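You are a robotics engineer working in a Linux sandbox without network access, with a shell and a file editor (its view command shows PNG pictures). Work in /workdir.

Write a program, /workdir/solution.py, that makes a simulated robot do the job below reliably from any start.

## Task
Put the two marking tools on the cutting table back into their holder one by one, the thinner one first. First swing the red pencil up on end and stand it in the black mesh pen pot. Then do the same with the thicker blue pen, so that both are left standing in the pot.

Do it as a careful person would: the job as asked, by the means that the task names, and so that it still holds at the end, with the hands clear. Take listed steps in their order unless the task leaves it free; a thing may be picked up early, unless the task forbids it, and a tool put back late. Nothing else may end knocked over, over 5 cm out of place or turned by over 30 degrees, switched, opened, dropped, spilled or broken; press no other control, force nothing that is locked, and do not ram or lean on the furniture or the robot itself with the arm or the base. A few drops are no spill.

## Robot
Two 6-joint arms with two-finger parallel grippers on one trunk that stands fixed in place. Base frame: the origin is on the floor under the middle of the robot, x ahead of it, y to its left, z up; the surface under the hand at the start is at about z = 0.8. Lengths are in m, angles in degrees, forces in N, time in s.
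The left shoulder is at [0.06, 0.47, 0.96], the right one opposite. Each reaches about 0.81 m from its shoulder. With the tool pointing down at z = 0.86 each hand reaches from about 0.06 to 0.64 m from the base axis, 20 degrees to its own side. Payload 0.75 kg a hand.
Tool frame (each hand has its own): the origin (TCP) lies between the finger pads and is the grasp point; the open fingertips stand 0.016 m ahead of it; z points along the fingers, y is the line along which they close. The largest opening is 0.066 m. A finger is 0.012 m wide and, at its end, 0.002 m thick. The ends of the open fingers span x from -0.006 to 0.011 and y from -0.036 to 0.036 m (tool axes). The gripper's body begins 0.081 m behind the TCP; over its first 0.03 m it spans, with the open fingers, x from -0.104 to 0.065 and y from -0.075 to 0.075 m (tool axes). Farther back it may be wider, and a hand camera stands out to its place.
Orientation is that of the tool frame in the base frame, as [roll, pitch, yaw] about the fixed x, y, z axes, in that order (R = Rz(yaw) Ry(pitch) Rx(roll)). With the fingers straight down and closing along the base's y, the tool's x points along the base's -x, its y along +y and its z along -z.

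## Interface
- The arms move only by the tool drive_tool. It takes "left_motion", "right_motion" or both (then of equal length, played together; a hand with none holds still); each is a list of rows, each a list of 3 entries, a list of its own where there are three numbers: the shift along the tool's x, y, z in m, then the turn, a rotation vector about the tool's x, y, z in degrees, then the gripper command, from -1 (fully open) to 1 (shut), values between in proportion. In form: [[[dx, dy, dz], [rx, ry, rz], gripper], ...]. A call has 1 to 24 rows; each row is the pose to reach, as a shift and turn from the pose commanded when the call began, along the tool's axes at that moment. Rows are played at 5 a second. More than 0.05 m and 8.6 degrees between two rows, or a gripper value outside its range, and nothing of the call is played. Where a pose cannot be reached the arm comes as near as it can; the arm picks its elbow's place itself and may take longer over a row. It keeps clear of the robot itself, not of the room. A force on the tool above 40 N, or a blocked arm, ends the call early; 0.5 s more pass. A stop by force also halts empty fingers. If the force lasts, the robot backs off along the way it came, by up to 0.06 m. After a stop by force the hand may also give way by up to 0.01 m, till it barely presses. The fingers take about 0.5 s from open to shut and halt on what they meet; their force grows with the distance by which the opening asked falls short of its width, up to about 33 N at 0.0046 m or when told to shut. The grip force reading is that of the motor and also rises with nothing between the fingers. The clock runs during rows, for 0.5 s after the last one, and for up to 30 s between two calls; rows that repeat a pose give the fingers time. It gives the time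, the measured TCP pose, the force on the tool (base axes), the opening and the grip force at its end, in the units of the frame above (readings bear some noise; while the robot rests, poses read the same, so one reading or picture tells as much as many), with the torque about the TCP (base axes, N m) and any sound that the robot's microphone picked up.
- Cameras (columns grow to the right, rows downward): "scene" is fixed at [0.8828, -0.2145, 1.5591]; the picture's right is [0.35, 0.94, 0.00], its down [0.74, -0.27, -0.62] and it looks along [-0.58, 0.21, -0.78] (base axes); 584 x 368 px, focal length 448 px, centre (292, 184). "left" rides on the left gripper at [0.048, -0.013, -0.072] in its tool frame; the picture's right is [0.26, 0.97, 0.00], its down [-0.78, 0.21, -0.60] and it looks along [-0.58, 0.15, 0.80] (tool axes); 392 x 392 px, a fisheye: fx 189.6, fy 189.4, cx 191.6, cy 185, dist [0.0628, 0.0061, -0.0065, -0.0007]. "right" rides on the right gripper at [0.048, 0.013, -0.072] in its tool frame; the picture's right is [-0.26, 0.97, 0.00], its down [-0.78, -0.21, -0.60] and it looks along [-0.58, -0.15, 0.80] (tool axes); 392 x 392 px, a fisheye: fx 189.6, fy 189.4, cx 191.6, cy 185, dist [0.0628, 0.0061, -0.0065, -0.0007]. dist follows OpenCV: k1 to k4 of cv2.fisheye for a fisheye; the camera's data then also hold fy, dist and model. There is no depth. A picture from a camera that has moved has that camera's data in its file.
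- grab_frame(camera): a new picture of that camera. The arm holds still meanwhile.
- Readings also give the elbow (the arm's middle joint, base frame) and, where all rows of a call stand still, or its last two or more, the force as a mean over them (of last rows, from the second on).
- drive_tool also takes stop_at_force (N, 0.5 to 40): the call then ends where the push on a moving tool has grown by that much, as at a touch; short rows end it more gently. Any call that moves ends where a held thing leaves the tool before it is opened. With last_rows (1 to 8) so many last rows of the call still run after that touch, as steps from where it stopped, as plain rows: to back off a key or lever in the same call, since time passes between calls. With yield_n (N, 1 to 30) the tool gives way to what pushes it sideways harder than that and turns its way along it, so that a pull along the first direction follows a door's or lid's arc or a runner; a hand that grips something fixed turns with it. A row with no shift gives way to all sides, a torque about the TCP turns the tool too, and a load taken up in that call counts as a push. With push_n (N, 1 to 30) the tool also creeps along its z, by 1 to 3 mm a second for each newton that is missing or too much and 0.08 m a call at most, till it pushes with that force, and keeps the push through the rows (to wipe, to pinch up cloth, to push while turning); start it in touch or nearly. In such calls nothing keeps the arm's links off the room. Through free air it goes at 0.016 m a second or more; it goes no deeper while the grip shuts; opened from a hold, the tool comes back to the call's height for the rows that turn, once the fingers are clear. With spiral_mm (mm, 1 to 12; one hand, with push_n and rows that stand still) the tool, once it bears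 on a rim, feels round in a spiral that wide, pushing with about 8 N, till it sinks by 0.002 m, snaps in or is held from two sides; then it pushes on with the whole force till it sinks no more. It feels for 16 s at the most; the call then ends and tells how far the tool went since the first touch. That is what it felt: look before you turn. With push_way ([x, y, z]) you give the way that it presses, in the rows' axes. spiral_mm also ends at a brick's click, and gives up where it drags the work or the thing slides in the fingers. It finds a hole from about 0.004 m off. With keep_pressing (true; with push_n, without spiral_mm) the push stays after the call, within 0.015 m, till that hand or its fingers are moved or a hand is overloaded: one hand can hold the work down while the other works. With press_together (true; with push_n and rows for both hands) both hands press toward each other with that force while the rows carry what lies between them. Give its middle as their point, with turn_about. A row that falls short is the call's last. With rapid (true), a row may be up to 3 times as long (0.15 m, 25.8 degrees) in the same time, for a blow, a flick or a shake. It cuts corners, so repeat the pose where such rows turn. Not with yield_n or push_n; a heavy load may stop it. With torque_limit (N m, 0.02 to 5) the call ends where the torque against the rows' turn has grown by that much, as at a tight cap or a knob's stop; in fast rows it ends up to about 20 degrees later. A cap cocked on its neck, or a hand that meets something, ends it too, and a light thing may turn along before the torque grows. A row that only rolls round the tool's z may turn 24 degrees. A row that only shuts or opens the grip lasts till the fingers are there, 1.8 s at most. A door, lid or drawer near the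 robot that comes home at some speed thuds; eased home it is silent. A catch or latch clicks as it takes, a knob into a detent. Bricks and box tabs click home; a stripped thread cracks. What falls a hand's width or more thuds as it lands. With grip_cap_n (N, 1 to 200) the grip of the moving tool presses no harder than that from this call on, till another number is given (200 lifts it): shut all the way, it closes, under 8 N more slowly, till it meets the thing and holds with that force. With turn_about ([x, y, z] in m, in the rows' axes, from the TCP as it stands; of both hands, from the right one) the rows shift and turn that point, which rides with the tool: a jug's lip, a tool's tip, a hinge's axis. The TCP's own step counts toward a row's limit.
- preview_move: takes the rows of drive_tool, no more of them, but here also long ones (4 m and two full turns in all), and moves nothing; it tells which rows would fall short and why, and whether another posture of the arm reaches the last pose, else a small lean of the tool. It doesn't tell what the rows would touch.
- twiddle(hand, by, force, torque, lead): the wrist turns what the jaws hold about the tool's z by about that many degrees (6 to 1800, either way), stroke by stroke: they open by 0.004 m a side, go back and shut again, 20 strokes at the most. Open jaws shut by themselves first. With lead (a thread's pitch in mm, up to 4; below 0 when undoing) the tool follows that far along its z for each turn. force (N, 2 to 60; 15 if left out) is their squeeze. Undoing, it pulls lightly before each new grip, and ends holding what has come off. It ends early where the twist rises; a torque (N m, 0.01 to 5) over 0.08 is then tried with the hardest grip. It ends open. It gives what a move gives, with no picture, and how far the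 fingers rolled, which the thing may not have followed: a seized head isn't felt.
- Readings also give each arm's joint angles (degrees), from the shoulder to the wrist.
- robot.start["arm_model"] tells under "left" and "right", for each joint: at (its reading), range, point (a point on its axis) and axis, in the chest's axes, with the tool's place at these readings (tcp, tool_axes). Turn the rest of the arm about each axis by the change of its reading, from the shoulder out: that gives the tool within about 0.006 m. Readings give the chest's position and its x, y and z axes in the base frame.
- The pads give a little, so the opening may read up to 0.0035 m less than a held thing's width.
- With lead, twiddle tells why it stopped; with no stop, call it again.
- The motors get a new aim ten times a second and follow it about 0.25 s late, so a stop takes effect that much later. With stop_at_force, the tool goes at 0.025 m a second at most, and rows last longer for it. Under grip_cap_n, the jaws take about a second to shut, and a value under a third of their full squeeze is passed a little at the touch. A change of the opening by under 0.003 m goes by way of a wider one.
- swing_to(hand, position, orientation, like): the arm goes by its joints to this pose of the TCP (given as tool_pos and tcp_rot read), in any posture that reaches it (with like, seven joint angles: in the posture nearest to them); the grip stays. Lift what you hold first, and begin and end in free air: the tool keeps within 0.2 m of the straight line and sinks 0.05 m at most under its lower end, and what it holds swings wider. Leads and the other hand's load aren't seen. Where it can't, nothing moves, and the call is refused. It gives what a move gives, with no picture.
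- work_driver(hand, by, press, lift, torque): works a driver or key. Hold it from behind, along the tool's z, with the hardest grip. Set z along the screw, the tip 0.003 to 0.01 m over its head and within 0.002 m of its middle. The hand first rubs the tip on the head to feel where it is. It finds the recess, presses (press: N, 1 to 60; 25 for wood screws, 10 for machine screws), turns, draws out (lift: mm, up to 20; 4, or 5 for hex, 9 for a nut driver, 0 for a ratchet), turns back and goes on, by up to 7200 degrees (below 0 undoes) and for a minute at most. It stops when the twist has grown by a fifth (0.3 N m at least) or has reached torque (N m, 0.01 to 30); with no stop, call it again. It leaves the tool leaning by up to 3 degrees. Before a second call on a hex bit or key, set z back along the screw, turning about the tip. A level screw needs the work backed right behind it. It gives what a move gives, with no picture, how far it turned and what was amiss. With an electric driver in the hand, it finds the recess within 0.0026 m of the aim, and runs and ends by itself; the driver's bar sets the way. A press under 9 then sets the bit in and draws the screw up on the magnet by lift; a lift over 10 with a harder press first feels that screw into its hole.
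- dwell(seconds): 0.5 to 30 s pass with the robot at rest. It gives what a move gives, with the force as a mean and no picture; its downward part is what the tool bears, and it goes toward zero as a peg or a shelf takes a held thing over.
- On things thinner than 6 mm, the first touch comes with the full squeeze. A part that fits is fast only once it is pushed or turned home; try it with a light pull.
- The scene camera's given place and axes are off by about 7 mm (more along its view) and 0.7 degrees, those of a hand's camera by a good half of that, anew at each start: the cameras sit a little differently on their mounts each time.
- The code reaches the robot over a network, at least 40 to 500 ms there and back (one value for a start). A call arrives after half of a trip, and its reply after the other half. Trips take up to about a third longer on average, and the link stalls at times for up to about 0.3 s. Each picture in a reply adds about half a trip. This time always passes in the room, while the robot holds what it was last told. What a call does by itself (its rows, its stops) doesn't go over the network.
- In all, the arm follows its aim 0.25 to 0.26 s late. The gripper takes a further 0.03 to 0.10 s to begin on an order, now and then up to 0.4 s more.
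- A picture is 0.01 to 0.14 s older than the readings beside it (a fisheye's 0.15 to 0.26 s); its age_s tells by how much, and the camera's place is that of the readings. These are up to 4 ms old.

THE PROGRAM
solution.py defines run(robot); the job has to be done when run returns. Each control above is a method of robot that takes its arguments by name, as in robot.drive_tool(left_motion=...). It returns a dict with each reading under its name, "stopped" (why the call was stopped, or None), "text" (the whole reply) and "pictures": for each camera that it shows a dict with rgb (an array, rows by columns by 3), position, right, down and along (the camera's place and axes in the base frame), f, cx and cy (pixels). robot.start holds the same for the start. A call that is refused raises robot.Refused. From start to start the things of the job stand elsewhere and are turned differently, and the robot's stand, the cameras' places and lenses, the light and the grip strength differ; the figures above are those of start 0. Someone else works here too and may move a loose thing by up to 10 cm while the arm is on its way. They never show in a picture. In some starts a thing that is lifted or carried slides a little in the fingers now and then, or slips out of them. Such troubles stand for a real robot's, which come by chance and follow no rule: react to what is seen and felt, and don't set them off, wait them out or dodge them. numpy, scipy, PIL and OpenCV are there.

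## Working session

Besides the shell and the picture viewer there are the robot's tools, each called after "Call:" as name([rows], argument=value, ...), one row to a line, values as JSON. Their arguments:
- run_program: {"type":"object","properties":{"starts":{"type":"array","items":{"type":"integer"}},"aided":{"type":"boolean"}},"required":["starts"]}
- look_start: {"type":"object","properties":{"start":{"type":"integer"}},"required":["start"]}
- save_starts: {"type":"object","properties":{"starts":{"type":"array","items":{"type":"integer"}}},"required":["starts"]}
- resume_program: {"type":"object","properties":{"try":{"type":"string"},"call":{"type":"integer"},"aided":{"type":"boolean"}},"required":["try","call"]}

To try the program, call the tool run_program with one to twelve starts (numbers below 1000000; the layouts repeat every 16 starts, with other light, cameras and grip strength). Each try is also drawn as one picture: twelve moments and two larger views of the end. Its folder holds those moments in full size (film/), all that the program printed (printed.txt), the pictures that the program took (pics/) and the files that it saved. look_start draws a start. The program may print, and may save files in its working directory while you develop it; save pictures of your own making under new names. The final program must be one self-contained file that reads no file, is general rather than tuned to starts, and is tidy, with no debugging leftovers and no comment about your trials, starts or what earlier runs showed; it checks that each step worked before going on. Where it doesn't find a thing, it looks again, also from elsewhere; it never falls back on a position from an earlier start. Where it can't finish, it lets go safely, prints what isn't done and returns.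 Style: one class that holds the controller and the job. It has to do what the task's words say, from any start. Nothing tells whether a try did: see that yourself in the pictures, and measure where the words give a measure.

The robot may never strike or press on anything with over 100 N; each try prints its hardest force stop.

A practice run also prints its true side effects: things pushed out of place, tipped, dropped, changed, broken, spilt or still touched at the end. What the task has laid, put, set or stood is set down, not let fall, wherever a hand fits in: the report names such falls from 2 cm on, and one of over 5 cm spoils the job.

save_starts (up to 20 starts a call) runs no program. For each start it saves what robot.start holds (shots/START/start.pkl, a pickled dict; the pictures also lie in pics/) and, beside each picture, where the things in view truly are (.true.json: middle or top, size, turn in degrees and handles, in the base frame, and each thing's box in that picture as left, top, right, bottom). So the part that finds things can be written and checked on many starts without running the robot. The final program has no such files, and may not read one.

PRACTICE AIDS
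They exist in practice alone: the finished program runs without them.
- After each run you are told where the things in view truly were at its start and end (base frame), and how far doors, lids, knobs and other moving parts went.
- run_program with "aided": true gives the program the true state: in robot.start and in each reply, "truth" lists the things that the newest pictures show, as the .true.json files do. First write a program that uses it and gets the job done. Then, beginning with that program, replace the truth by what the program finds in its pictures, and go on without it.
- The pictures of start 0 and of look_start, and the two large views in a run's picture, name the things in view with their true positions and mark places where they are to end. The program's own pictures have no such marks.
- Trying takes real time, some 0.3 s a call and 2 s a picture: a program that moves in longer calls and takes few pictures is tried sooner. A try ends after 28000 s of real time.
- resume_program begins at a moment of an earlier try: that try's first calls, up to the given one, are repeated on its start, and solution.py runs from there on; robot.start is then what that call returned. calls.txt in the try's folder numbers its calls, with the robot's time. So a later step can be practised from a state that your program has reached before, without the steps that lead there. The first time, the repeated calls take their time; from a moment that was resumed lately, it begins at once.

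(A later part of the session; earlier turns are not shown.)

```bash
cd /workdir && cat dev/p3_plan.py dev/aided.py
```

```text
    # -------------------------------------------------------------------- planning

    @staticmethod
    def hand_shape(opening):
        """Points on the fingers and on the gripper's body, in the tool frame."""
        fingers = [(x, side * (opening / 2 + y), FINGERTIP - back)
                   for back in np.linspace(0, 0.066, 7) for side in (1, -1)
                   for x in (-0.006 - 0.25 * back, 0.009 + 0.3 * back)
                   for y in (0, 0.003 + 0.4 * back)]
        boxes = [((-0.04, 0.04), (-0.076, 0.076), (-0.111, -0.075)),
                 ((-0.105, -0.04), (-0.025, 0.025), (-0.15, -0.083)),
                 ((0.035, 0.065), (-0.03, 0.03), (-0.1, -0.06)),
                 ((-0.035, 0.035), (-0.035, 0.035), (-0.24, -0.11))]
        body = [point for box in boxes for point in itertools.product(
            *[np.linspace(a, b, int((b - a) / 0.03) + 2) for a, b in box])]
        return np.array(fingers), np.array(body)

    def clearance(self, points):
        """Least distance from the pot, the tools in it, other things and the robot's platform."""
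        pot = np.stack([np.hypot(*(points - self.pot)[:, :2].T) - POT_RADIUS,
                        points[:, 2] - POT_RIM_Z])
        platform = np.stack([points[:, 0] - PLATFORM_X, points[:, 2] - PLATFORM_Z])
        least = min((np.linalg.norm(np.maximum(out, 0), axis=0)
                     + np.minimum(out.max(axis=0), 0)).min() for out in (pot, platform))
        things = np.vstack([self.clutter, *self.standing.values()])
        things = things[np.all((things > points.min(axis=0) - 0.05)
                               & (things < points.max(axis=0) + 0.05), axis=1)]
        return min(least, gaps(points, things).min() - 0.004) if len(things) else least

    @staticmethod
    def upright(axis, azimuth, up=UP):
        """The hand's axes with the held `axis` against `up` and the fingers toward `azimuth`."""
        return triad(-up, heading(azimuth)) @ triad(axis, UP).T

    @staticmethod
    def pinch_pose(item, place, grip):
        """The pose with the fingertips on the table, either side of the tool near its top end."""
        foot_way = unit(at_height(place.axis, 0))
        foot_way = foot_way * np.sign(foot_way @ grip.foot_way)
        rot = turn(foot_way * grip.roll) @ triad(foot_way, -UP) @ triad(grip.axis, UP).T
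        pinch = at_height(place.centre, TABLE_Z + item.radius)
        pinch = pinch - (item.length / 2 - item.spare) * foot_way
        return pinch - rot @ grip.pinch, rot

    def posture_cost(self, hand, pos, rot, near):
        """Joint angles for a pose, and how awkward they are."""
        q = self.inverse(hand, pos, rot, near)
        if q is None:
            return None, np.inf
        return q, (max(0, 1 - self.spare_reach(hand, pos, rot) / 0.025) ** 2 * 6
                   + max(0, 1 - self.joint_margin(hand, q) / 20) ** 2 * 6
                   + max(0, 1 - abs(q[4]) / 22) ** 2 * 6)

    def stands(self, item, away=None):
        """Ways to stand the tool in the pot, the best first.

        It should lean toward the bearing `away` and keep off the wall and the tool inside.
        """
        middle = (POT_FLOOR_Z + POT_RIM_Z) / 2
        heights = np.linspace(POT_FLOOR_Z, POT_RIM_Z, 20) - middle
        spots = [at_height(self.pot, middle)]
        if self.standing:
            spots += [spots[0] + radius * heading(angle)
                      for radius in (0.012, 0.019) for angle in range(0, 360, 15)]
        leans = ((10, 0),) if self.standing else ((20, 0), (10, 1.5))
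        found = []
        for way, (lean, cost) in [(0, (0, 3))] + list(itertools.product(range(0, 360, 20), leans)):
            slope = UP + np.tan(np.radians(lean)) * heading(way)
            if away is not None:
                cost += 4 * max(0, (between(way, away) if lean else 110) / 45 - 1) ** 2
            rooms = []
            for spot in spots:
                shaft = spot + np.vstack([np.outer(heights, slope), np.outer(heights, UP)])
                room = POT_BORE - np.hypot(*(shaft - self.pot)[:, :2].T).max()
                for other in self.standing.values():
                    room = min(room, gaps(shaft, other).min() - PENCIL.radius)
                rooms.append(room - item.radius)
            kept = []
            for index in np.argsort(rooms)[::-1]:
                spot = spots[index]
                if len(kept) < 2 and all(np.linalg.norm(spot - k) > 0.02 for k in kept):
                    kept.append(spot)
                    found.append(SimpleNamespace(
                        spot=spot, foot=spot + heights[0] * slope, up=unit(slope), way=way, lean=lean,
                        cost=cost + 12 * max(0, 1 - rooms[index] / 0.014) ** 2))
        return sorted(found, key=lambda stand: stand.cost)

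    def plan_insertion(self, grip, stands, near, least=np.inf):
        """The best of `stands` and the way for the hand to face, or None if none costs under `least`."""
        hand = grip.hand
        fingers, body = self.hand_shape(RELEASE_OPENING)
        radial = bearing(self.pot - self.arms[hand].shoulder)
        best = None
        for stand, swerve in itertools.product(stands, (20, -20, 30, -30, 10, -10, 40, -40, 0, 50, -50)):
            azimuth = radial + swerve
            cost = stand.cost + (swerve / 50) ** 2
            if stand.lean:
                cost += max(0, between(stand.way, azimuth) / 45 - 0.5) ** 2
            if cost >= least:
                continue
            rot = self.upright(grip.axis, azimuth)
            high = at_height(stand.spot, ENTRY_Z) - rot @ grip.foot
            q, high_cost = self.posture_cost(hand, high, rot, near)
            if q is None:
                continue
            rot = self.upright(grip.axis, azimuth, stand.up)
            low = stand.foot - rot @ grip.foot
            q_low, low_cost = self.posture_cost(hand, low, rot, q)
            if q_low is None:
                continue
            cost += high_cost + low_cost + 3 * (q[4] * near[4] < 0)
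            cost += np.abs(q - q_low).max() / 60 + np.abs(q - near)[3:].sum() / 300
            if cost >= least:
                continue
            body_low = low + body @ rot.T
            cost += 10 * max(0, 1 - (body_low[:, 2].min() - TABLE_Z) / 0.045) ** 2
            cost += 15 * max(0, 1 - self.clearance(body_low) / 0.03) ** 2
            cost += 15 * max(0, 1 - self.clearance(low + fingers @ rot.T) / 0.016) ** 2
            if cost < least:
                least = cost
                best = SimpleNamespace(cost=cost, stand=stand, azimuth=azimuth, joints=q)
        return best

    def plan_grips(self, item, place):
        """All ways to pinch the tool that keep the hand clear, the easiest first."""
        fingers, body = self.hand_shape(PICK_OPENING)
        grips = []
        for hand, end, side, tilt, roll in itertools.product(
                HANDS, (1, -1), (1, -1), (0, 10, 20, 30), (0, 10, -10, 20, -20)):
            sine, cosine = np.sin(np.radians(tilt)), np.cos(np.radians(tilt))
            grip = SimpleNamespace(
                hand=hand, foot_way=end * place.axis, roll=roll, tilt=tilt, side=side,
                axis=np.array([side * cosine, 0, sine]),
                pinch=np.array([0, 0, FINGERTIP - (item.radius - 0.006 * sine) / cosine]))
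            pos, rot = self.pinch_pose(item, place, grip)
            grip.joints, cost = self.posture_cost(hand, pos, rot, np.array([0, 0, 0, 0, 60, 0]))
            if grip.joints is None:
                continue
            room = min(self.clearance(pos + np.vstack([fingers, body]) @ rot.T),
                       (pos + body @ rot.T)[:, 2].min() - TABLE_Z - 0.01)
            if room < 0.006:
                continue
            grip.room = room
            grip.cost = (cost + 12 * max(0, 1 - room / 0.035) ** 2 + abs(roll) / 8
                         + ((tilt - 20) / 20) ** 2 + 2.0 * (side < 0))
            grip.foot = grip.pinch + (item.length - item.spare) * grip.axis
            grips.append(grip)
        return sorted(grips, key=lambda grip: grip.cost)

    def plan_transfer(self, item, place, away):
        """The best grip from which the same hand can stand the tool in the pot, or None."""
        stands = self.stands(item, away)
        best, least = None, 35.0
        for grip in self.plan_grips(item, place)[:40]:
            insertion = self.plan_insertion(grip, stands, grip.joints, least - grip.cost)
            if insertion:
                best, least = grip, grip.cost + insertion.cost
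                grip.insertion = insertion
        return best

    def hand_points(self, hand):
        pos, rot = self.pose(hand)
        return pos + np.vstack(self.hand_shape(self.arms[hand].opening)) @ rot.T

    def path_is_clear(self, hand, path, load):
        shape = np.vstack([*self.hand_shape(self.arms[hand].opening), load])
        other = self.hand_points(OTHER[hand])
        for q in path:
            pos, rot = self.forward(hand, q)
            points = pos + shape @ rot.T
            if (self.clearance(points) < 0.02 or points[:, 2].min() < TABLE_Z + 0.06
                    or gaps(points, other).min() < 0.03):
                return False
        return True

    def swing(self, hand, pos, rot, near, load=np.empty((0, 3))):
        """Go by the joints to a pose, rising first and coming from above where that is needed."""
        here, here_rot = self.pose(hand)
        for before, after in sorted(itertools.product((0, 0.05, 0.1, 0.15), repeat=2), key=sum):
            raised = self.within_reach(hand, here + before * UP, here_rot)
            start = self.inverse(hand, raised, here_rot, self.joints(hand))
            goal = self.inverse(hand, self.within_reach(hand, pos + after * UP, rot), rot, near)
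            if start is None or goal is None:
                continue
            if not self.path_is_clear(hand, self.joint_path(hand, start, goal), load):
                continue
            if before:
                self.move(hand, raised, here_rot, trim=0)
            self.follow(hand, self.joint_path(hand, self.joints(hand), goal), trim=0)
            if after:
                self.move(hand, self.within_reach(hand, pos, rot), rot)
            return
        raise RuntimeError(f"the {hand} arm has no clear way to {pos.round(3)}")

    def rest(self, hand):
        """Draw the hand back, out of the other's way and out of the pictures."""
        q = np.array([15.0, -25.0, 100.0, 0.0, 85.0, 15.0])
        if np.abs(self.joints(hand) - q).max() > 8:
            self.swing(hand, *self.forward(hand, q), q)

    def point_camera(self, hand, target, distance, dip, swerve=0):
        """Look down by `dip` at `target`, so that it shows just ahead of the open fingers."""
        arm = self.arms[hand]
        sight = heading(bearing(target - arm.shoulder) + swerve) * np.cos(np.radians(dip))
        sight = sight - UP * np.sin(np.radians(dip))
        rot = triad(sight, UP) @ triad([0.02, 0, FINGERTIP] - arm.lens, np.array([-1.0, 0, 0])).T
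        arm.opening = FULL_OPENING
        self.swing(hand, target - distance * sight - rot @ arm.lens, rot, np.array([0, 0, 0, 0, 60, 0]))

    def note(self,*a):
        self.lines.append(f"{self.state['time']:.1f} "+' '.join(str(x) for x in a))
    def snap(self,cam,tag):
        r=self.robot.grab_frame(camera=cam)
        for t in r['truth']: self.T[t['name']]=t
        self.log.append(dict(tag=tag,cam=cam,pic=r['pictures'][cam],truth=r['truth'],state={k:v for k,v in self.state.items() if k not in('pictures','text','arm_model')},item=self.cur,extra=self.extra))
    def place(self,item):
        t=self.T[item.name]; return SimpleNamespace(centre=np.array(t['centre']),axis=heading(t['yaw']))
    def inhand(self,item,grip,tag):
        t=self.T[item.name]; p,R=self.pose(grip.hand); c=R.T@(np.array(t['centre'])-p); want=grip.foot-grip.axis*item.length/2
        self.note(tag,'centre in tool err',((c-want)*1000).round(0),'world',((np.array(t['centre'])-p-R@want)*1000).round(0),t['yaw'],t['tilt'],t['foot_top_z'],self.state[grip.hand+'_opening'])
    def do(self,item):
        self.cur=item.name; self.extra=None
        self.snap('scene','start')
        self.pot=at_height(self.T['pen pot']['centre'],TABLE_Z)
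        if 'clothes brush' in self.T:
            b=self.T['clothes brush']; d=heading(b['yaw']); self.clutter=np.array([at_height(b['centre'],z)+d*a+np.cross(d,UP)*w for a in np.linspace(-.075,.075,11) for w in (-.02,.02) for z in (.81,.83)])
        away=None
        if item is PENCIL:
            pp=np.array(self.T['pen']['centre']); nh=min(HANDS,key=lambda h:np.linalg.norm(pp-self.arms[h].shoulder)); away=bearing(self.pot-self.arms[nh].shoulder)
        pl=self.place(item); grip=self.plan_transfer(item,pl,away); h=grip.hand; o=OTHER[h]; self.extra={k:v for k,v in vars(grip).items() if k!='insertion'}
        self.note('plan',h,grip.side,grip.tilt,grip.roll,grip.joints.round())
        self.rest(o)
        pos,rot=self.pinch_pose(item,pl,grip); self.arms[h].opening=FULL_OPENING
        self.swing(h,pos+0.13*UP,rot,grip.joints); self.snap(h,'hover1'); self.snap('scene','hover1')
        pl2=self.place(item)
        if np.linalg.norm(pl2.centre-pl.centre)>0.005: self.note('MOVED',pl.centre,pl2.centre); raise RuntimeError('moved')
        self.arms[h].opening=PICK_OPENING
        self.settle(h,pos+0.05*UP,rot); self.snap(h,'hover2')
        self.settle(h,pos+0.022*UP,rot); self.snap(h,'hover3')
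        self.touch_table(h); self.snap(h,'touch')
        self.set_fingers(h,0); self.snap(h,'shut'); self.inhand(item,grip,'shut')
        self.rise(h,0.97); self.snap(h,'lifted'); self.inhand(item,grip,'lifted')
        if self.state[h+'_opening']<0.003: raise RuntimeError('empty')
        self.point_camera(o,at_height(self.pot,0.92),0.3,48,25*self.arms[o].sign); self.robot.dwell(seconds=0.5); self.snap(o,'bg'); self.snap('scene','bg')
        self.note('pot',self.pot,self.T['pen pot']['centre']); self.pot=at_height(self.T['pen pot']['centre'],TABLE_Z)
        ins=self.plan_insertion(grip,self.stands(item,away),self.joints(h)); st=ins.stand; spot=st.spot; az=ins.azimuth; rot=self.upright(grip.axis,az)
        self.note('insertion',round(ins.cost,1),'az',round(az),'way',st.way,'lean',st.lean,(st.spot-self.pot).round(3),ins.joints.round())
        load=np.linspace(grip.foot,grip.foot-item.length*grip.axis,8)
        self.swing(h,at_height(spot,POT_RIM_Z+0.05)-rot@grip.foot,rot,ins.joints,load)
        off=np.append(np.random.default_rng().normal(0,0.012,2),0)
        self.settle(h,self.within_reach(h,at_height(spot,ENTRY_Z)+off-rot@grip.foot,rot),rot)
        for c in (o,'scene',h): self.snap(c,'above')
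        self.inhand(item,grip,'above')
        t=self.T[item.name]; p,R=self.pose(h); fix=np.array(t['centre'])-p-R@(grip.foot-grip.axis*item.length/2)
        self.settle(h,at_height(spot,ENTRY_Z)-rot@grip.foot-fix,rot)
        self.settle(h,at_height(spot,POT_RIM_Z-0.03)-rot@grip.foot-fix,rot,stride=0.01)
        for c in (o,'scene'): self.snap(c,'half')
        self.inhand(item,grip,'half')
        rot=self.upright(grip.axis,az,st.up)
        self.move(h,st.foot+0.015*UP-rot@grip.foot-fix,rot,stride=0.01)
        self.settle(h,st.foot+0.003*UP-rot@grip.foot-fix,rot,stride=0.005)
        for c in (o,'scene'): self.snap(c,'down')
        self.inhand(item,grip,'down'); self.note('pot',self.T['pen pot']['centre'])
        self.set_fingers(h,RELEASE_OPENING)
        p,R=self.pose(h); self.move(h,p-0.07*R[:,2]+0.02*UP,R)
        for c in (o,'scene',h): self.snap(c,'released')
        self.note('released',self.T[item.name]['centre'],self.T[item.name]['foot_top_z'],'pot',self.T['pen pot']['centre'])
        t=self.T[item.name]; c=np.array(t['centre']); sn=np.clip((c[2]-0.805)/(item.length/2),0,1); u=unit(at_height(c-self.T['pen pot']['centre'],0)); d=heading(t['yaw']); d=d*np.sign(d@u)
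        up=d*np.sqrt(1-sn*sn)+UP*sn; self.note('leans to',round(bearing(d)),round(np.degrees(np.arccos(sn))))
        self.standing[item.name]=c+np.outer(np.linspace(-1,1,40),up)*item.length/2
    def run(self):
        import pickle
        self.log=[];self.lines=[];self.T={t['name']:t for t in self.state['truth']}
        try:
            for h in HANDS: self.anchor(h)
            for item in (PENCIL,PEN):
                for k in range(3):
                    try: self.do(item); break
                    except RuntimeError as e:
                        self.note('FAILED',e); print(item.name,e)
                        for h in HANDS: self.set_fingers(h,0.04); self.rise(h,1.0); self.snap(h,'fail')
            for h in HANDS: self.rest(h)
            self.snap('scene','end')
        finally:
            pickle.dump(self.log,open('log.pkl','wb')); open('notes.txt','w').write('\n'.join(self.lines)+'\n')

def run(robot):
    PenPotJob(robot).run()
```

```bash
cd /workdir && cat dev/base.py dev/showlog.py dev/mont.py; ls runs; nproc; free -g
```

```text
import numpy as np, cv2, pickle
from scipy.spatial.transform import Rotation as Rot
np.set_printoptions(precision=4,suppress=True,linewidth=170)
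UP=np.array([0,0,1.])
def unit(v): v=np.asarray(v,float); return v/np.linalg.norm(v,axis=-1,keepdims=True)
def rot(axis,deg): return Rot.from_rotvec(np.asarray(axis,float)*np.radians(deg)).as_matrix()
def ry(d): return rot([0,1,0],d)
def rz(d): return rot([0,0,1],d)
def heading(d): return np.array([np.cos(np.radians(d)),np.sin(np.radians(d)),0])
class Arm:
    def __init__(s,hand):
        s.sign=-1 if hand=='left' else 1
        s.S=np.array([0.06,-0.47*s.sign,0.96])
        s.lo=np.array([-175,-104,2,-175,-105,-175.]); s.hi=np.array([175,70,178,175,126,175.])
    def fk(s,q):
        g=s.sign
        A=rz(g*q[0]); B=A@ry(q[1]+q[2]); R=B@rz(g*q[3])@ry(q[4])@rz(g*q[5])
        return s.S+A@ry(q[1])@[0.0595,0,0.3]+B@[0,0,0.3]+R[:,2]*0.1997,R
    def ik(s,p,R):
        g=s.sign; w=p-0.1997*R[:,2]-s.S; d=np.linalg.norm(w); a,b=np.hypot(0.0595,0.3),0.3
        if d>a+b-0.002: return []
        az=np.degrees(np.arctan2(w[1],w[0])); down=np.degrees(np.arccos(w[2]/d))
        al=np.degrees(np.arccos((a*a+d*d-b*b)/(2*a*d))); be=np.degrees(np.arccos((b*b+d*d-a*a)/(2*b*d)))
        q2=down-al-np.degrees(np.arctan2(0.0595,0.3)); q3=down+be-q2
        W=(rz(az)@ry(q2+q3)).T@R; out=[]
        for k in (1,-1):
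            q5=k*np.degrees(np.arccos(np.clip(W[2,2],-1,1)))
            q4=np.degrees(np.arctan2(k*W[1,2],k*W[0,2])); q6=np.degrees(np.arctan2(k*W[2,1],-k*W[2,0]))
            q=np.array([g*az,q2,q3,g*q4,q5,g*q6])
            if np.all(q>s.lo) and np.all(q<s.hi): out.append(q)
        return out
def pose(r,h): return np.array(r[h+'_tool_pos'],float),Rot.from_euler('xyz',r[h+'_tcp_rot'],degrees=True).as_matrix()
def joints(r,h): return np.delete(np.array(r[h+'_joint angles'],float),2)
def rays(pic,uv):
    uv=np.asarray(uv,float); x=(uv[...,0]-pic['cx'])/pic['f']; y=(uv[...,1]-pic['cy'])/pic.get('fy',pic['f'])
    if 'dist' in pic:
        td=np.maximum(np.hypot(x,y),1e-9); t=td.copy(); k=pic['dist']
        for _ in range(8): t=td/(1+k[0]*t**2+k[1]*t**4+k[2]*t**6+k[3]*t**8)
        v=np.stack([x/td*np.sin(t),y/td*np.sin(t),np.cos(t)],-1)
    else: v=unit(np.stack([x,y,np.ones_like(x)],-1))
    return v@np.array([pic['right'],pic['down'],pic['along']])
def project(pic,P):
    v=(np.asarray(P,float)-pic['position'])@np.array([pic['right'],pic['down'],pic['along']]).T
    if 'dist' in pic:
        r=np.maximum(np.hypot(v[...,0],v[...,1]),1e-9); t=np.arctan2(r,v[...,2]); k=pic['dist']
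        s=t*(1+k[0]*t**2+k[1]*t**4+k[2]*t**6+k[3]*t**8)/r
    else: s=1/v[...,2]
    return np.stack([pic['cx']+pic['f']*v[...,0]*s,pic['cy']+pic.get('fy',pic['f'])*v[...,1]*s],-1)
import sys,pickle,cv2,numpy as np
# showlog.py cols scale run:item:tag:cam ...   (cam: scene, own, obs)
cols,sc=int(sys.argv[1]),float(sys.argv[2]); ims=[]
for spec in sys.argv[3:]:
    run,item,tags,cam=spec.split(':'); L=pickle.load(open(f'/workdir/runs/{run}/log.pkl','rb'))
    for tag in tags.split(','):
      for e in L:
        own=e['extra']['hand'] if e.get('extra') else None
        c='scene' if e['cam']=='scene' else 'own' if e['cam']==own else 'obs'
        if e['item']==item and e['tag']==tag and c==cam:
            im=e['pic']['rgb'][...,::-1].copy()
            if c=='scene': im=cv2.copyMakeBorder(im[:,96:488],0,24,0,0,0)
            im=cv2.resize(im,None,fx=sc,fy=sc,interpolation=cv2.INTER_CUBIC); cv2.putText(im,f'{run} {item} {tag}',(3,im.shape[0]-5),0,0.45,(0,255,255),1); ims.append(im); break
while len(ims)%cols: ims.append(np.zeros_like(ims[0]))
cv2.imwrite('/tmp/a.png',np.vstack([np.hstack(ims[i:i+cols]) for i in range(0,len(ims),cols)]))
import sys,cv2,numpy as np,glob
# usage: mont.py out cols scale files...
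out,cols,sc=sys.argv[1],int(sys.argv[2]),float(sys.argv[3])
ims=[]
for f in sys.argv[4:]:
    im=cv2.imread(f); im=cv2.resize(im,None,fx=sc,fy=sc,interpolation=cv2.INTER_CUBIC if sc>1 else cv2.INTER_AREA)
    cv2.putText(im,f.split('/')[-1][:-4],(3,12),0,0.45,(0,255,255),1); ims.append(im)
H=max(i.shape[0] for i in ims);W=max(i.shape[1] for i in ims)
ims=[cv2.copyMakeBorder(i,0,H-i.shape[0],0,W-i.shape[1],0) for i in ims]
while len(ims)%cols: ims.append(np.zeros_like(ims[0]))
cv2.imwrite(out,np.vstack([np.hstack(ims[i:i+cols]) for i in range(0,len(ims),cols)]))
002_start0
003_start0
003_start5
003_start8
004_start0
004_start14
005_start0
005_start1
005_start10
005_start11
005_start12
005_start13
005_start14
005_start15
005_start2
005_start3
005_start4
005_start7
2
               total        used        free      shared  buff/cache   available
Mem:               3           0           3           0           0           3
Swap:              0           0           0
```

```bash
cd /workdir && ls shots/0 shots/0/pics && cat shots/0/pics/000_scene.true.json | head -60 && python dev/mont.py /tmp/a.png 3 1 $(for i in 0 1 2 3 4 5 6 7 8; do ls shots/$i/pics/*scene.png; done) && python dev/mont.py /tmp/b.png 3 1 $(for i in 9 10 11 12 13 14 15; do ls shots/$i/pics/*scene.png; done)
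```

```text
shots/0:
pics
start.pkl

shots/0/pics:
000_left.json
000_left.png
000_left.true.json
000_right.json
000_right.png
000_right.true.json
000_scene.json
000_scene.png
000_scene.true.json
{"time_s": 0.0, "things": [{"name": "pencil", "centre": [0.457, 0.178, 0.804], "size": [0.172, 0.008, 0.008], "yaw": 149.0, "tilt": 0, "foot_top_z": [0.8, 0.808], "box": [398, 172, 405, 241]}, {"name": "pen", "centre": [0.502, -0.246, 0.805], "size": [0.142, 0.012, 0.01], "yaw": 155.0, "tilt": 0, "foot_top_z": [0.8, 0.81], "box": [195, 255, 213, 329]}, {"name": "clothes brush", "centre": [0.34, 0.355, 0.816], "size": [0.15, 0.042, 0.032], "yaw": -78.0, "tilt": 0, "foot_top_z": [0.8, 0.832], "box": [418, 120, 478, 162]}, {"name": "pen pot", "centre": [0.53, 0.022, 0.849], "size": [0.08, 0.08, 0.098], "yaw": 161.0, "tilt": 0, "foot_top_z": [0.8, 0.898], "box": [326, 212, 376, 278]}, {"name": "curved ruler", "centre": [0.777, 0.326, 0.801], "size": [0.082, 0.56, 0.002], "yaw": -97.0, "tilt": 0, "foot_top_z": [0.8, 0.802], "box": [470, 199, 584, 368]}]}
```

View /tmp/a.png

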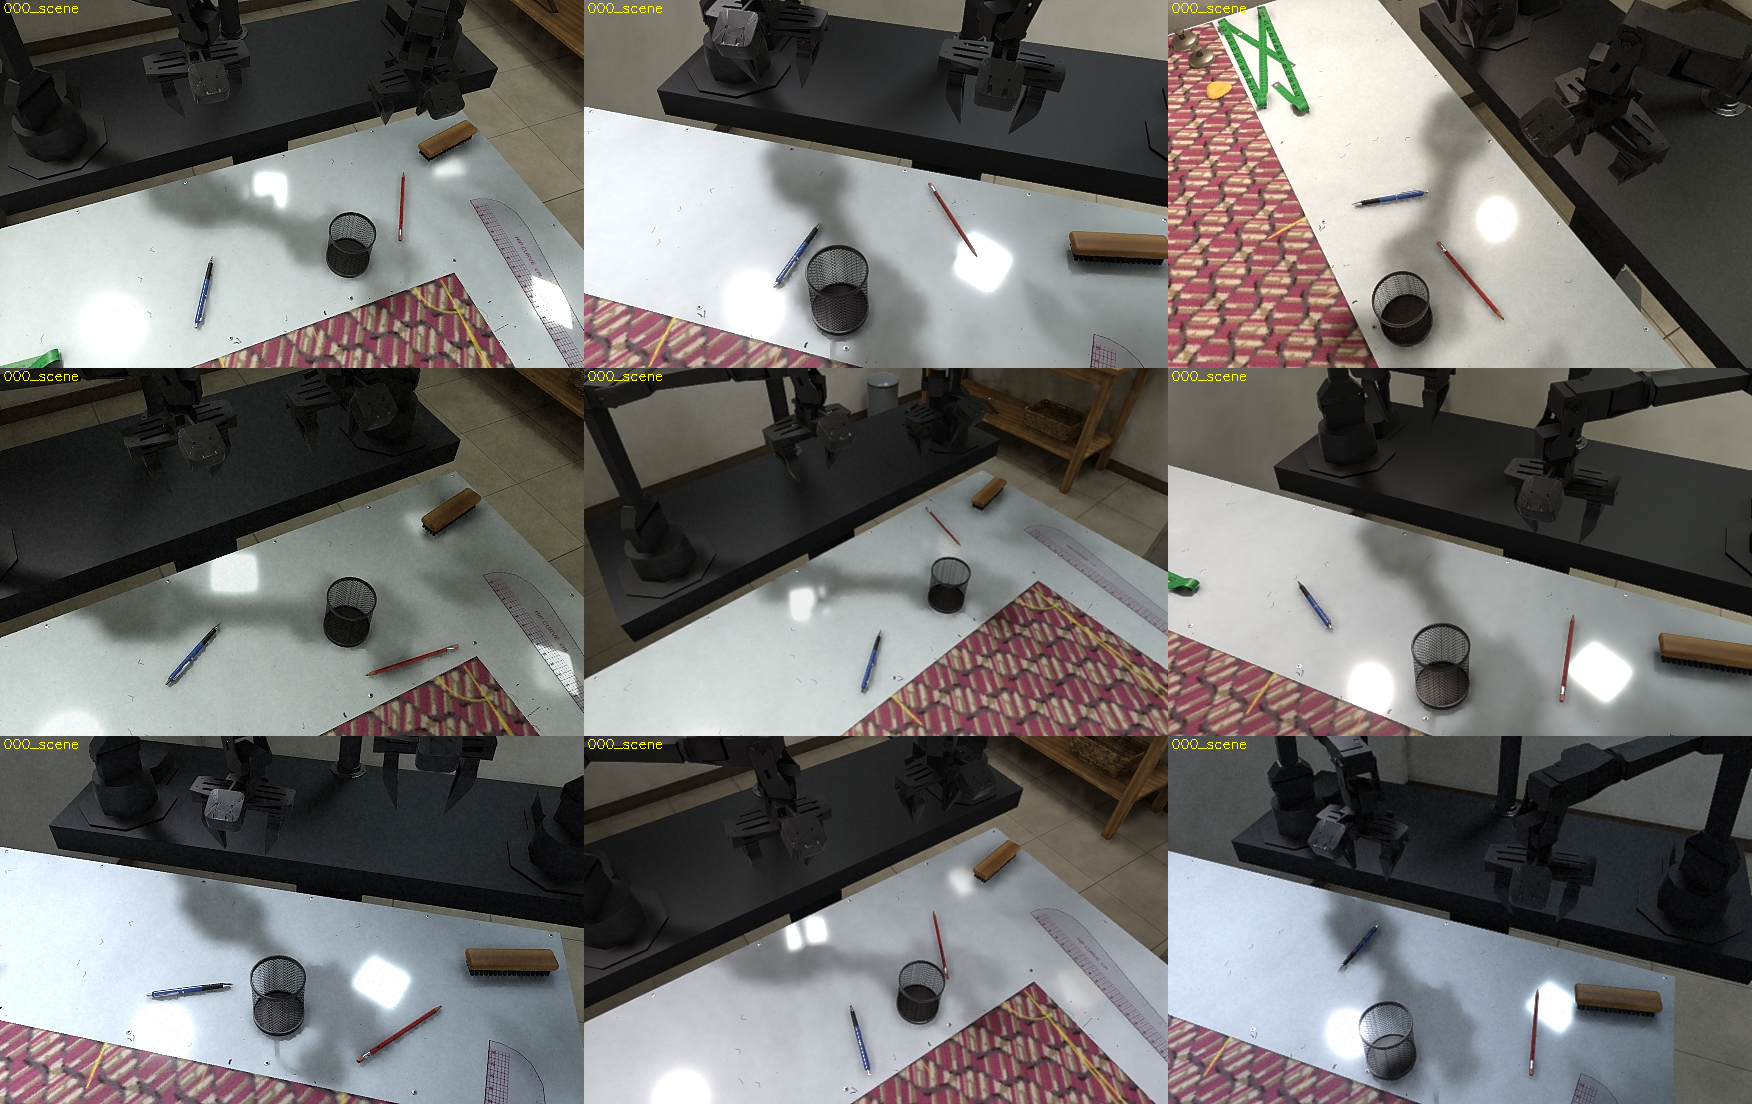

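View /tmp/b.png

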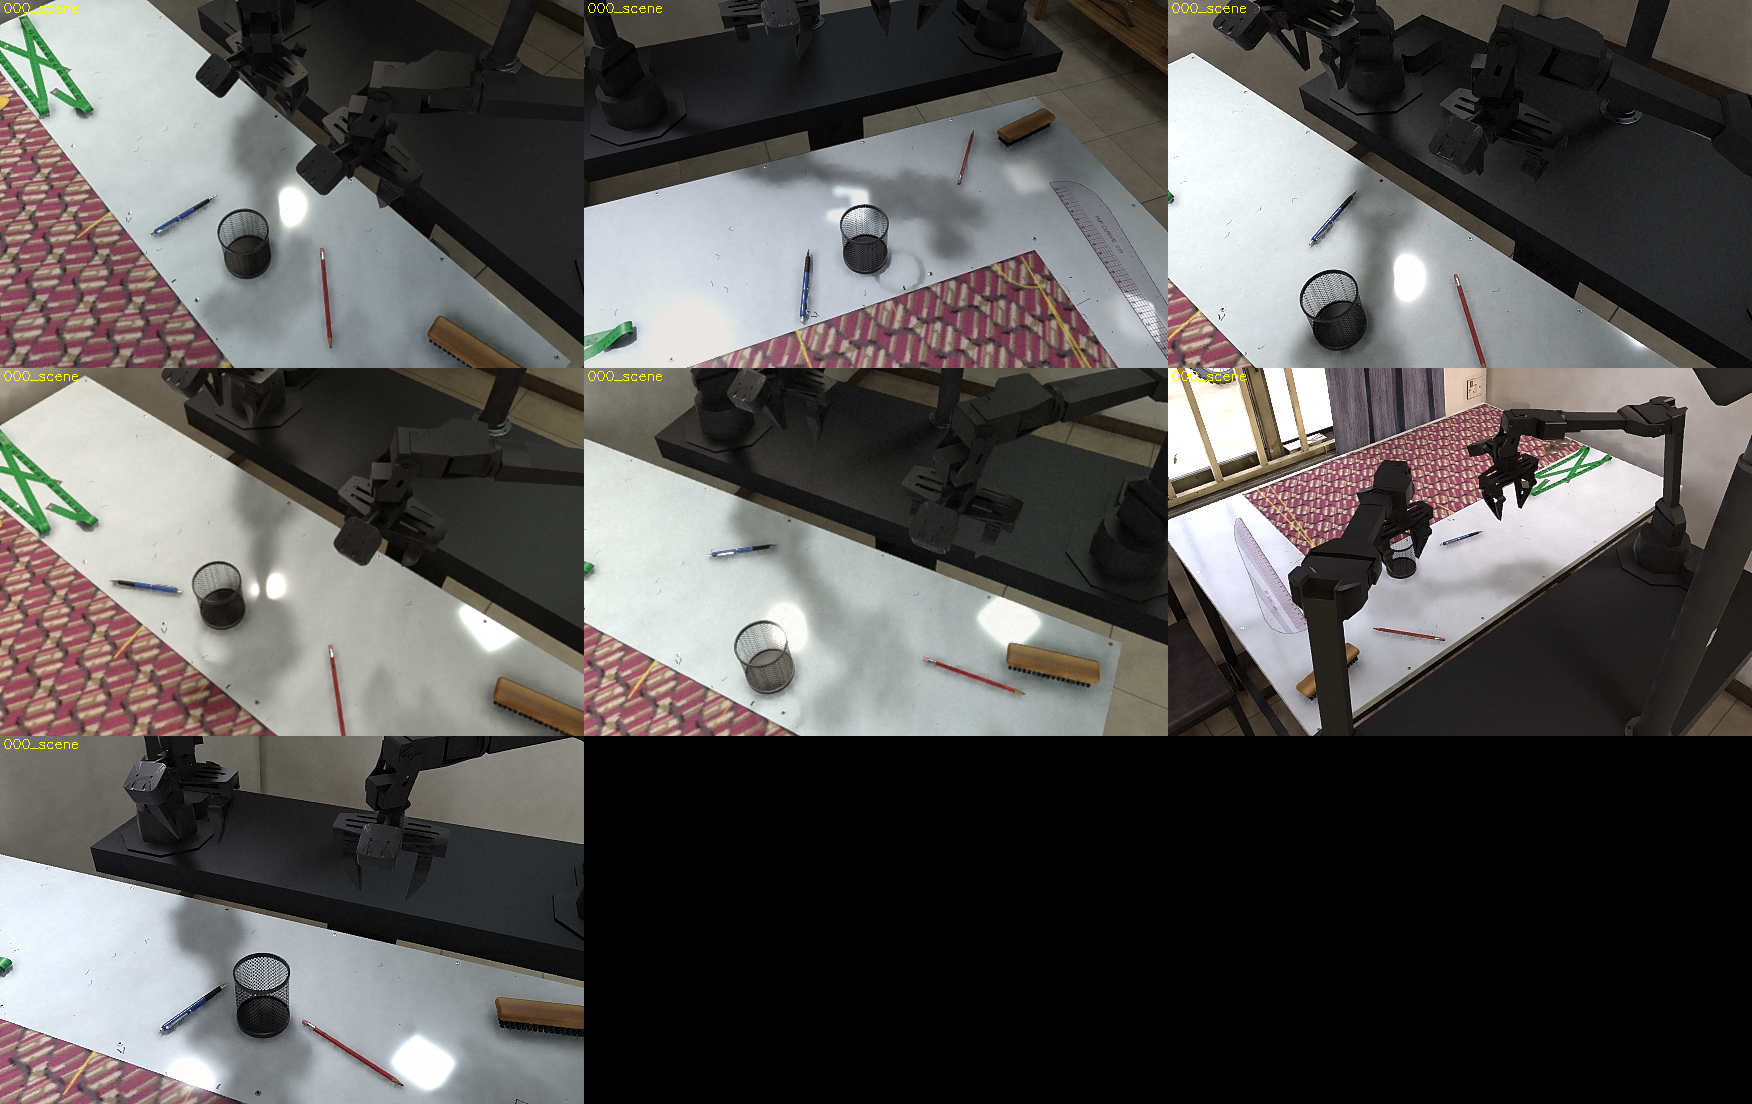

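Call:
save_starts(starts=[16,17,18,19,20,21,22,23,24,25,26,27,28,29,30,31,32,33,34,35])

```text
shots/16: start.pkl, pics/000_scene.true.json, pics/000_right.true.json, pics/000_left.true.json
shots/17: start.pkl, pics/000_scene.true.json, pics/000_right.true.json, pics/000_left.true.json
shots/18: start.pkl, pics/000_scene.true.json, pics/000_right.true.json, pics/000_left.true.json
shots/19: start.pkl, pics/000_scene.true.json, pics/000_right.true.json, pics/000_left.true.json
shots/20: start.pkl, pics/000_scene.true.json, pics/000_right.true.json, pics/000_left.true.json
shots/21: start.pkl, pics/000_scene.true.json, pics/000_right.true.json, pics/000_left.true.json
shots/22: start.pkl, pics/000_scene.true.json, pics/000_right.true.json, pics/000_left.true.json
shots/23: start.pkl, pics/000_scene.true.json, pics/000_right.true.json, pics/000_left.true.json
shots/24: start.pkl, pics/000_scene.true.json, pics/000_right.true.json, pics/000_left.true.json
shots/25: start.pkl, pics/000_scene.true.json, pics/000_right.true.json, pics/000_left.true.json
shots/26: start.pkl, pics/000_scene.true.json, pics/000_right.true.json, pics/000_left.true.json
shots/27: start.pkl, pics/000_scene.true.json, pics/000_right.true.json, pics/000_left.true.json
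shots/28: start.pkl, pics/000_scene.true.json, pics/000_right.true.json, pics/000_left.true.json
shots/29: start.pkl, pics/000_scene.true.json, pics/000_right.true.json, pics/000_left.true.json
shots/30: start.pkl, pics/000_scene.true.json, pics/000_right.true.json, pics/000_left.true.json
shots/31: start.pkl, pics/000_scene.true.json, pics/000_right.true.json, pics/000_left.true.json
shots/32: start.pkl, pics/000_scene.true.json, pics/000_right.true.json, pics/000_left.true.json
shots/33: start.pkl, pics/000_scene.true.json, pics/000_right.true.json, pics/000_left.true.json
shots/34: start.pkl, pics/000_scene.true.json, pics/000_right.true.json, pics/000_left.true.json
shots/35: start.pkl, pics/000_scene.true.json, pics/000_right.true.json, pics/000_left.true.json
```

```bash
cd /workdir && python dev/showlog.py 5 0.9 005_start0:pencil:hover1,hover2,hover3,shut,lifted:own 005_start0:pen:hover1,hover2,hover3,shut,lifted:own 005_start13:pencil:hover1,hover2,hover3,shut,lifted:own 005_start14:pen:hover1,hover2,hover3,shut,fail:own
```

```text
(no output)
```

View /tmp/a.png

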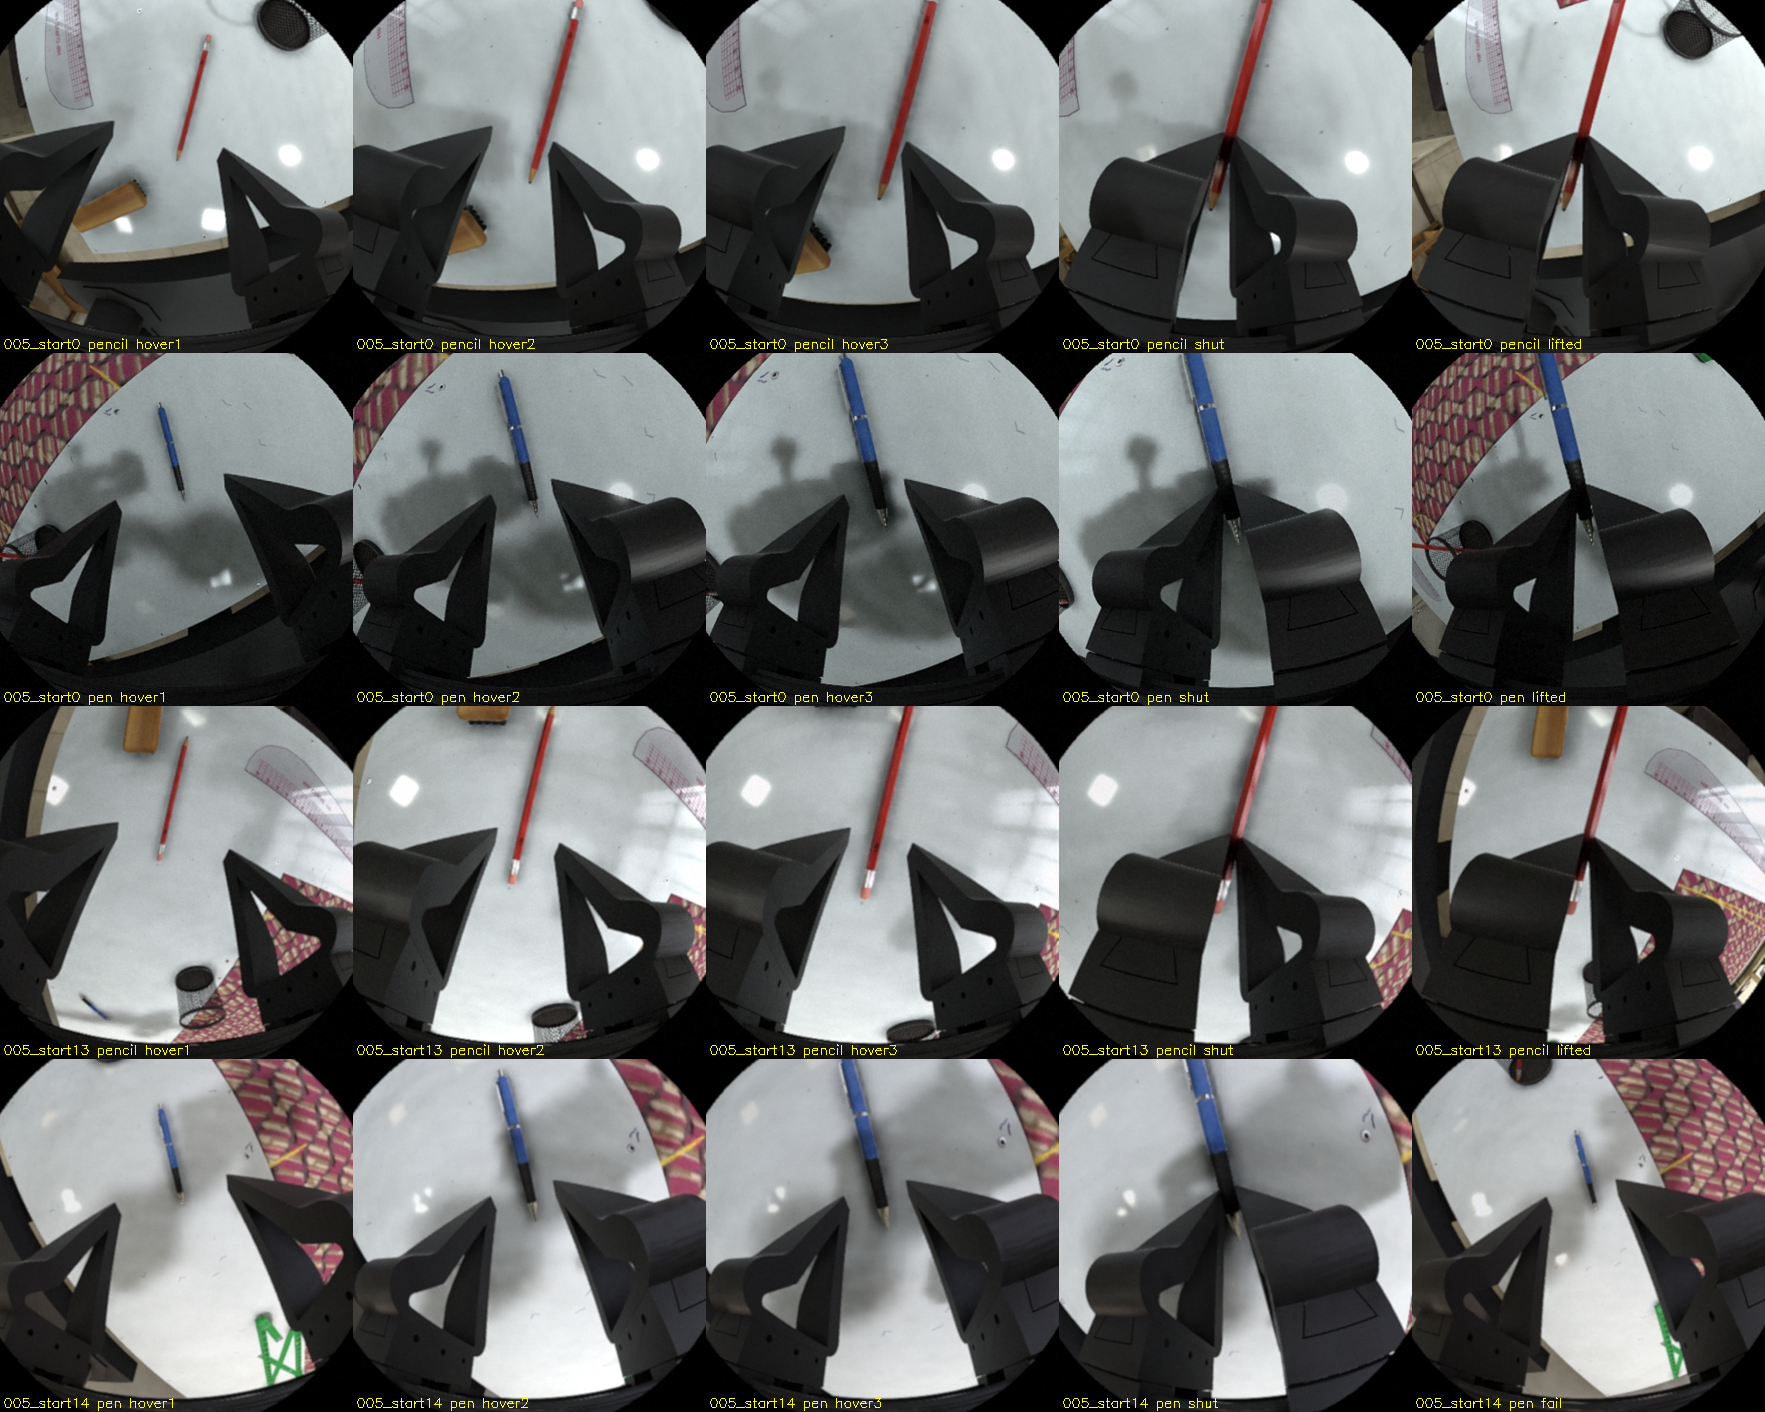

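```bash
cd /workdir && python dev/showlog.py 5 0.9 005_start0:pencil:bg,above,half,down,released:obs 005_start0:pen:bg,above,half,down,released:obs 005_start13:pencil:above,down:obs 005_start13:pen:above,down,released:obs 005_start10:pencil:above,down:obs 005_start10:pen:above,down,released:obs
```

```text
(no output)
```

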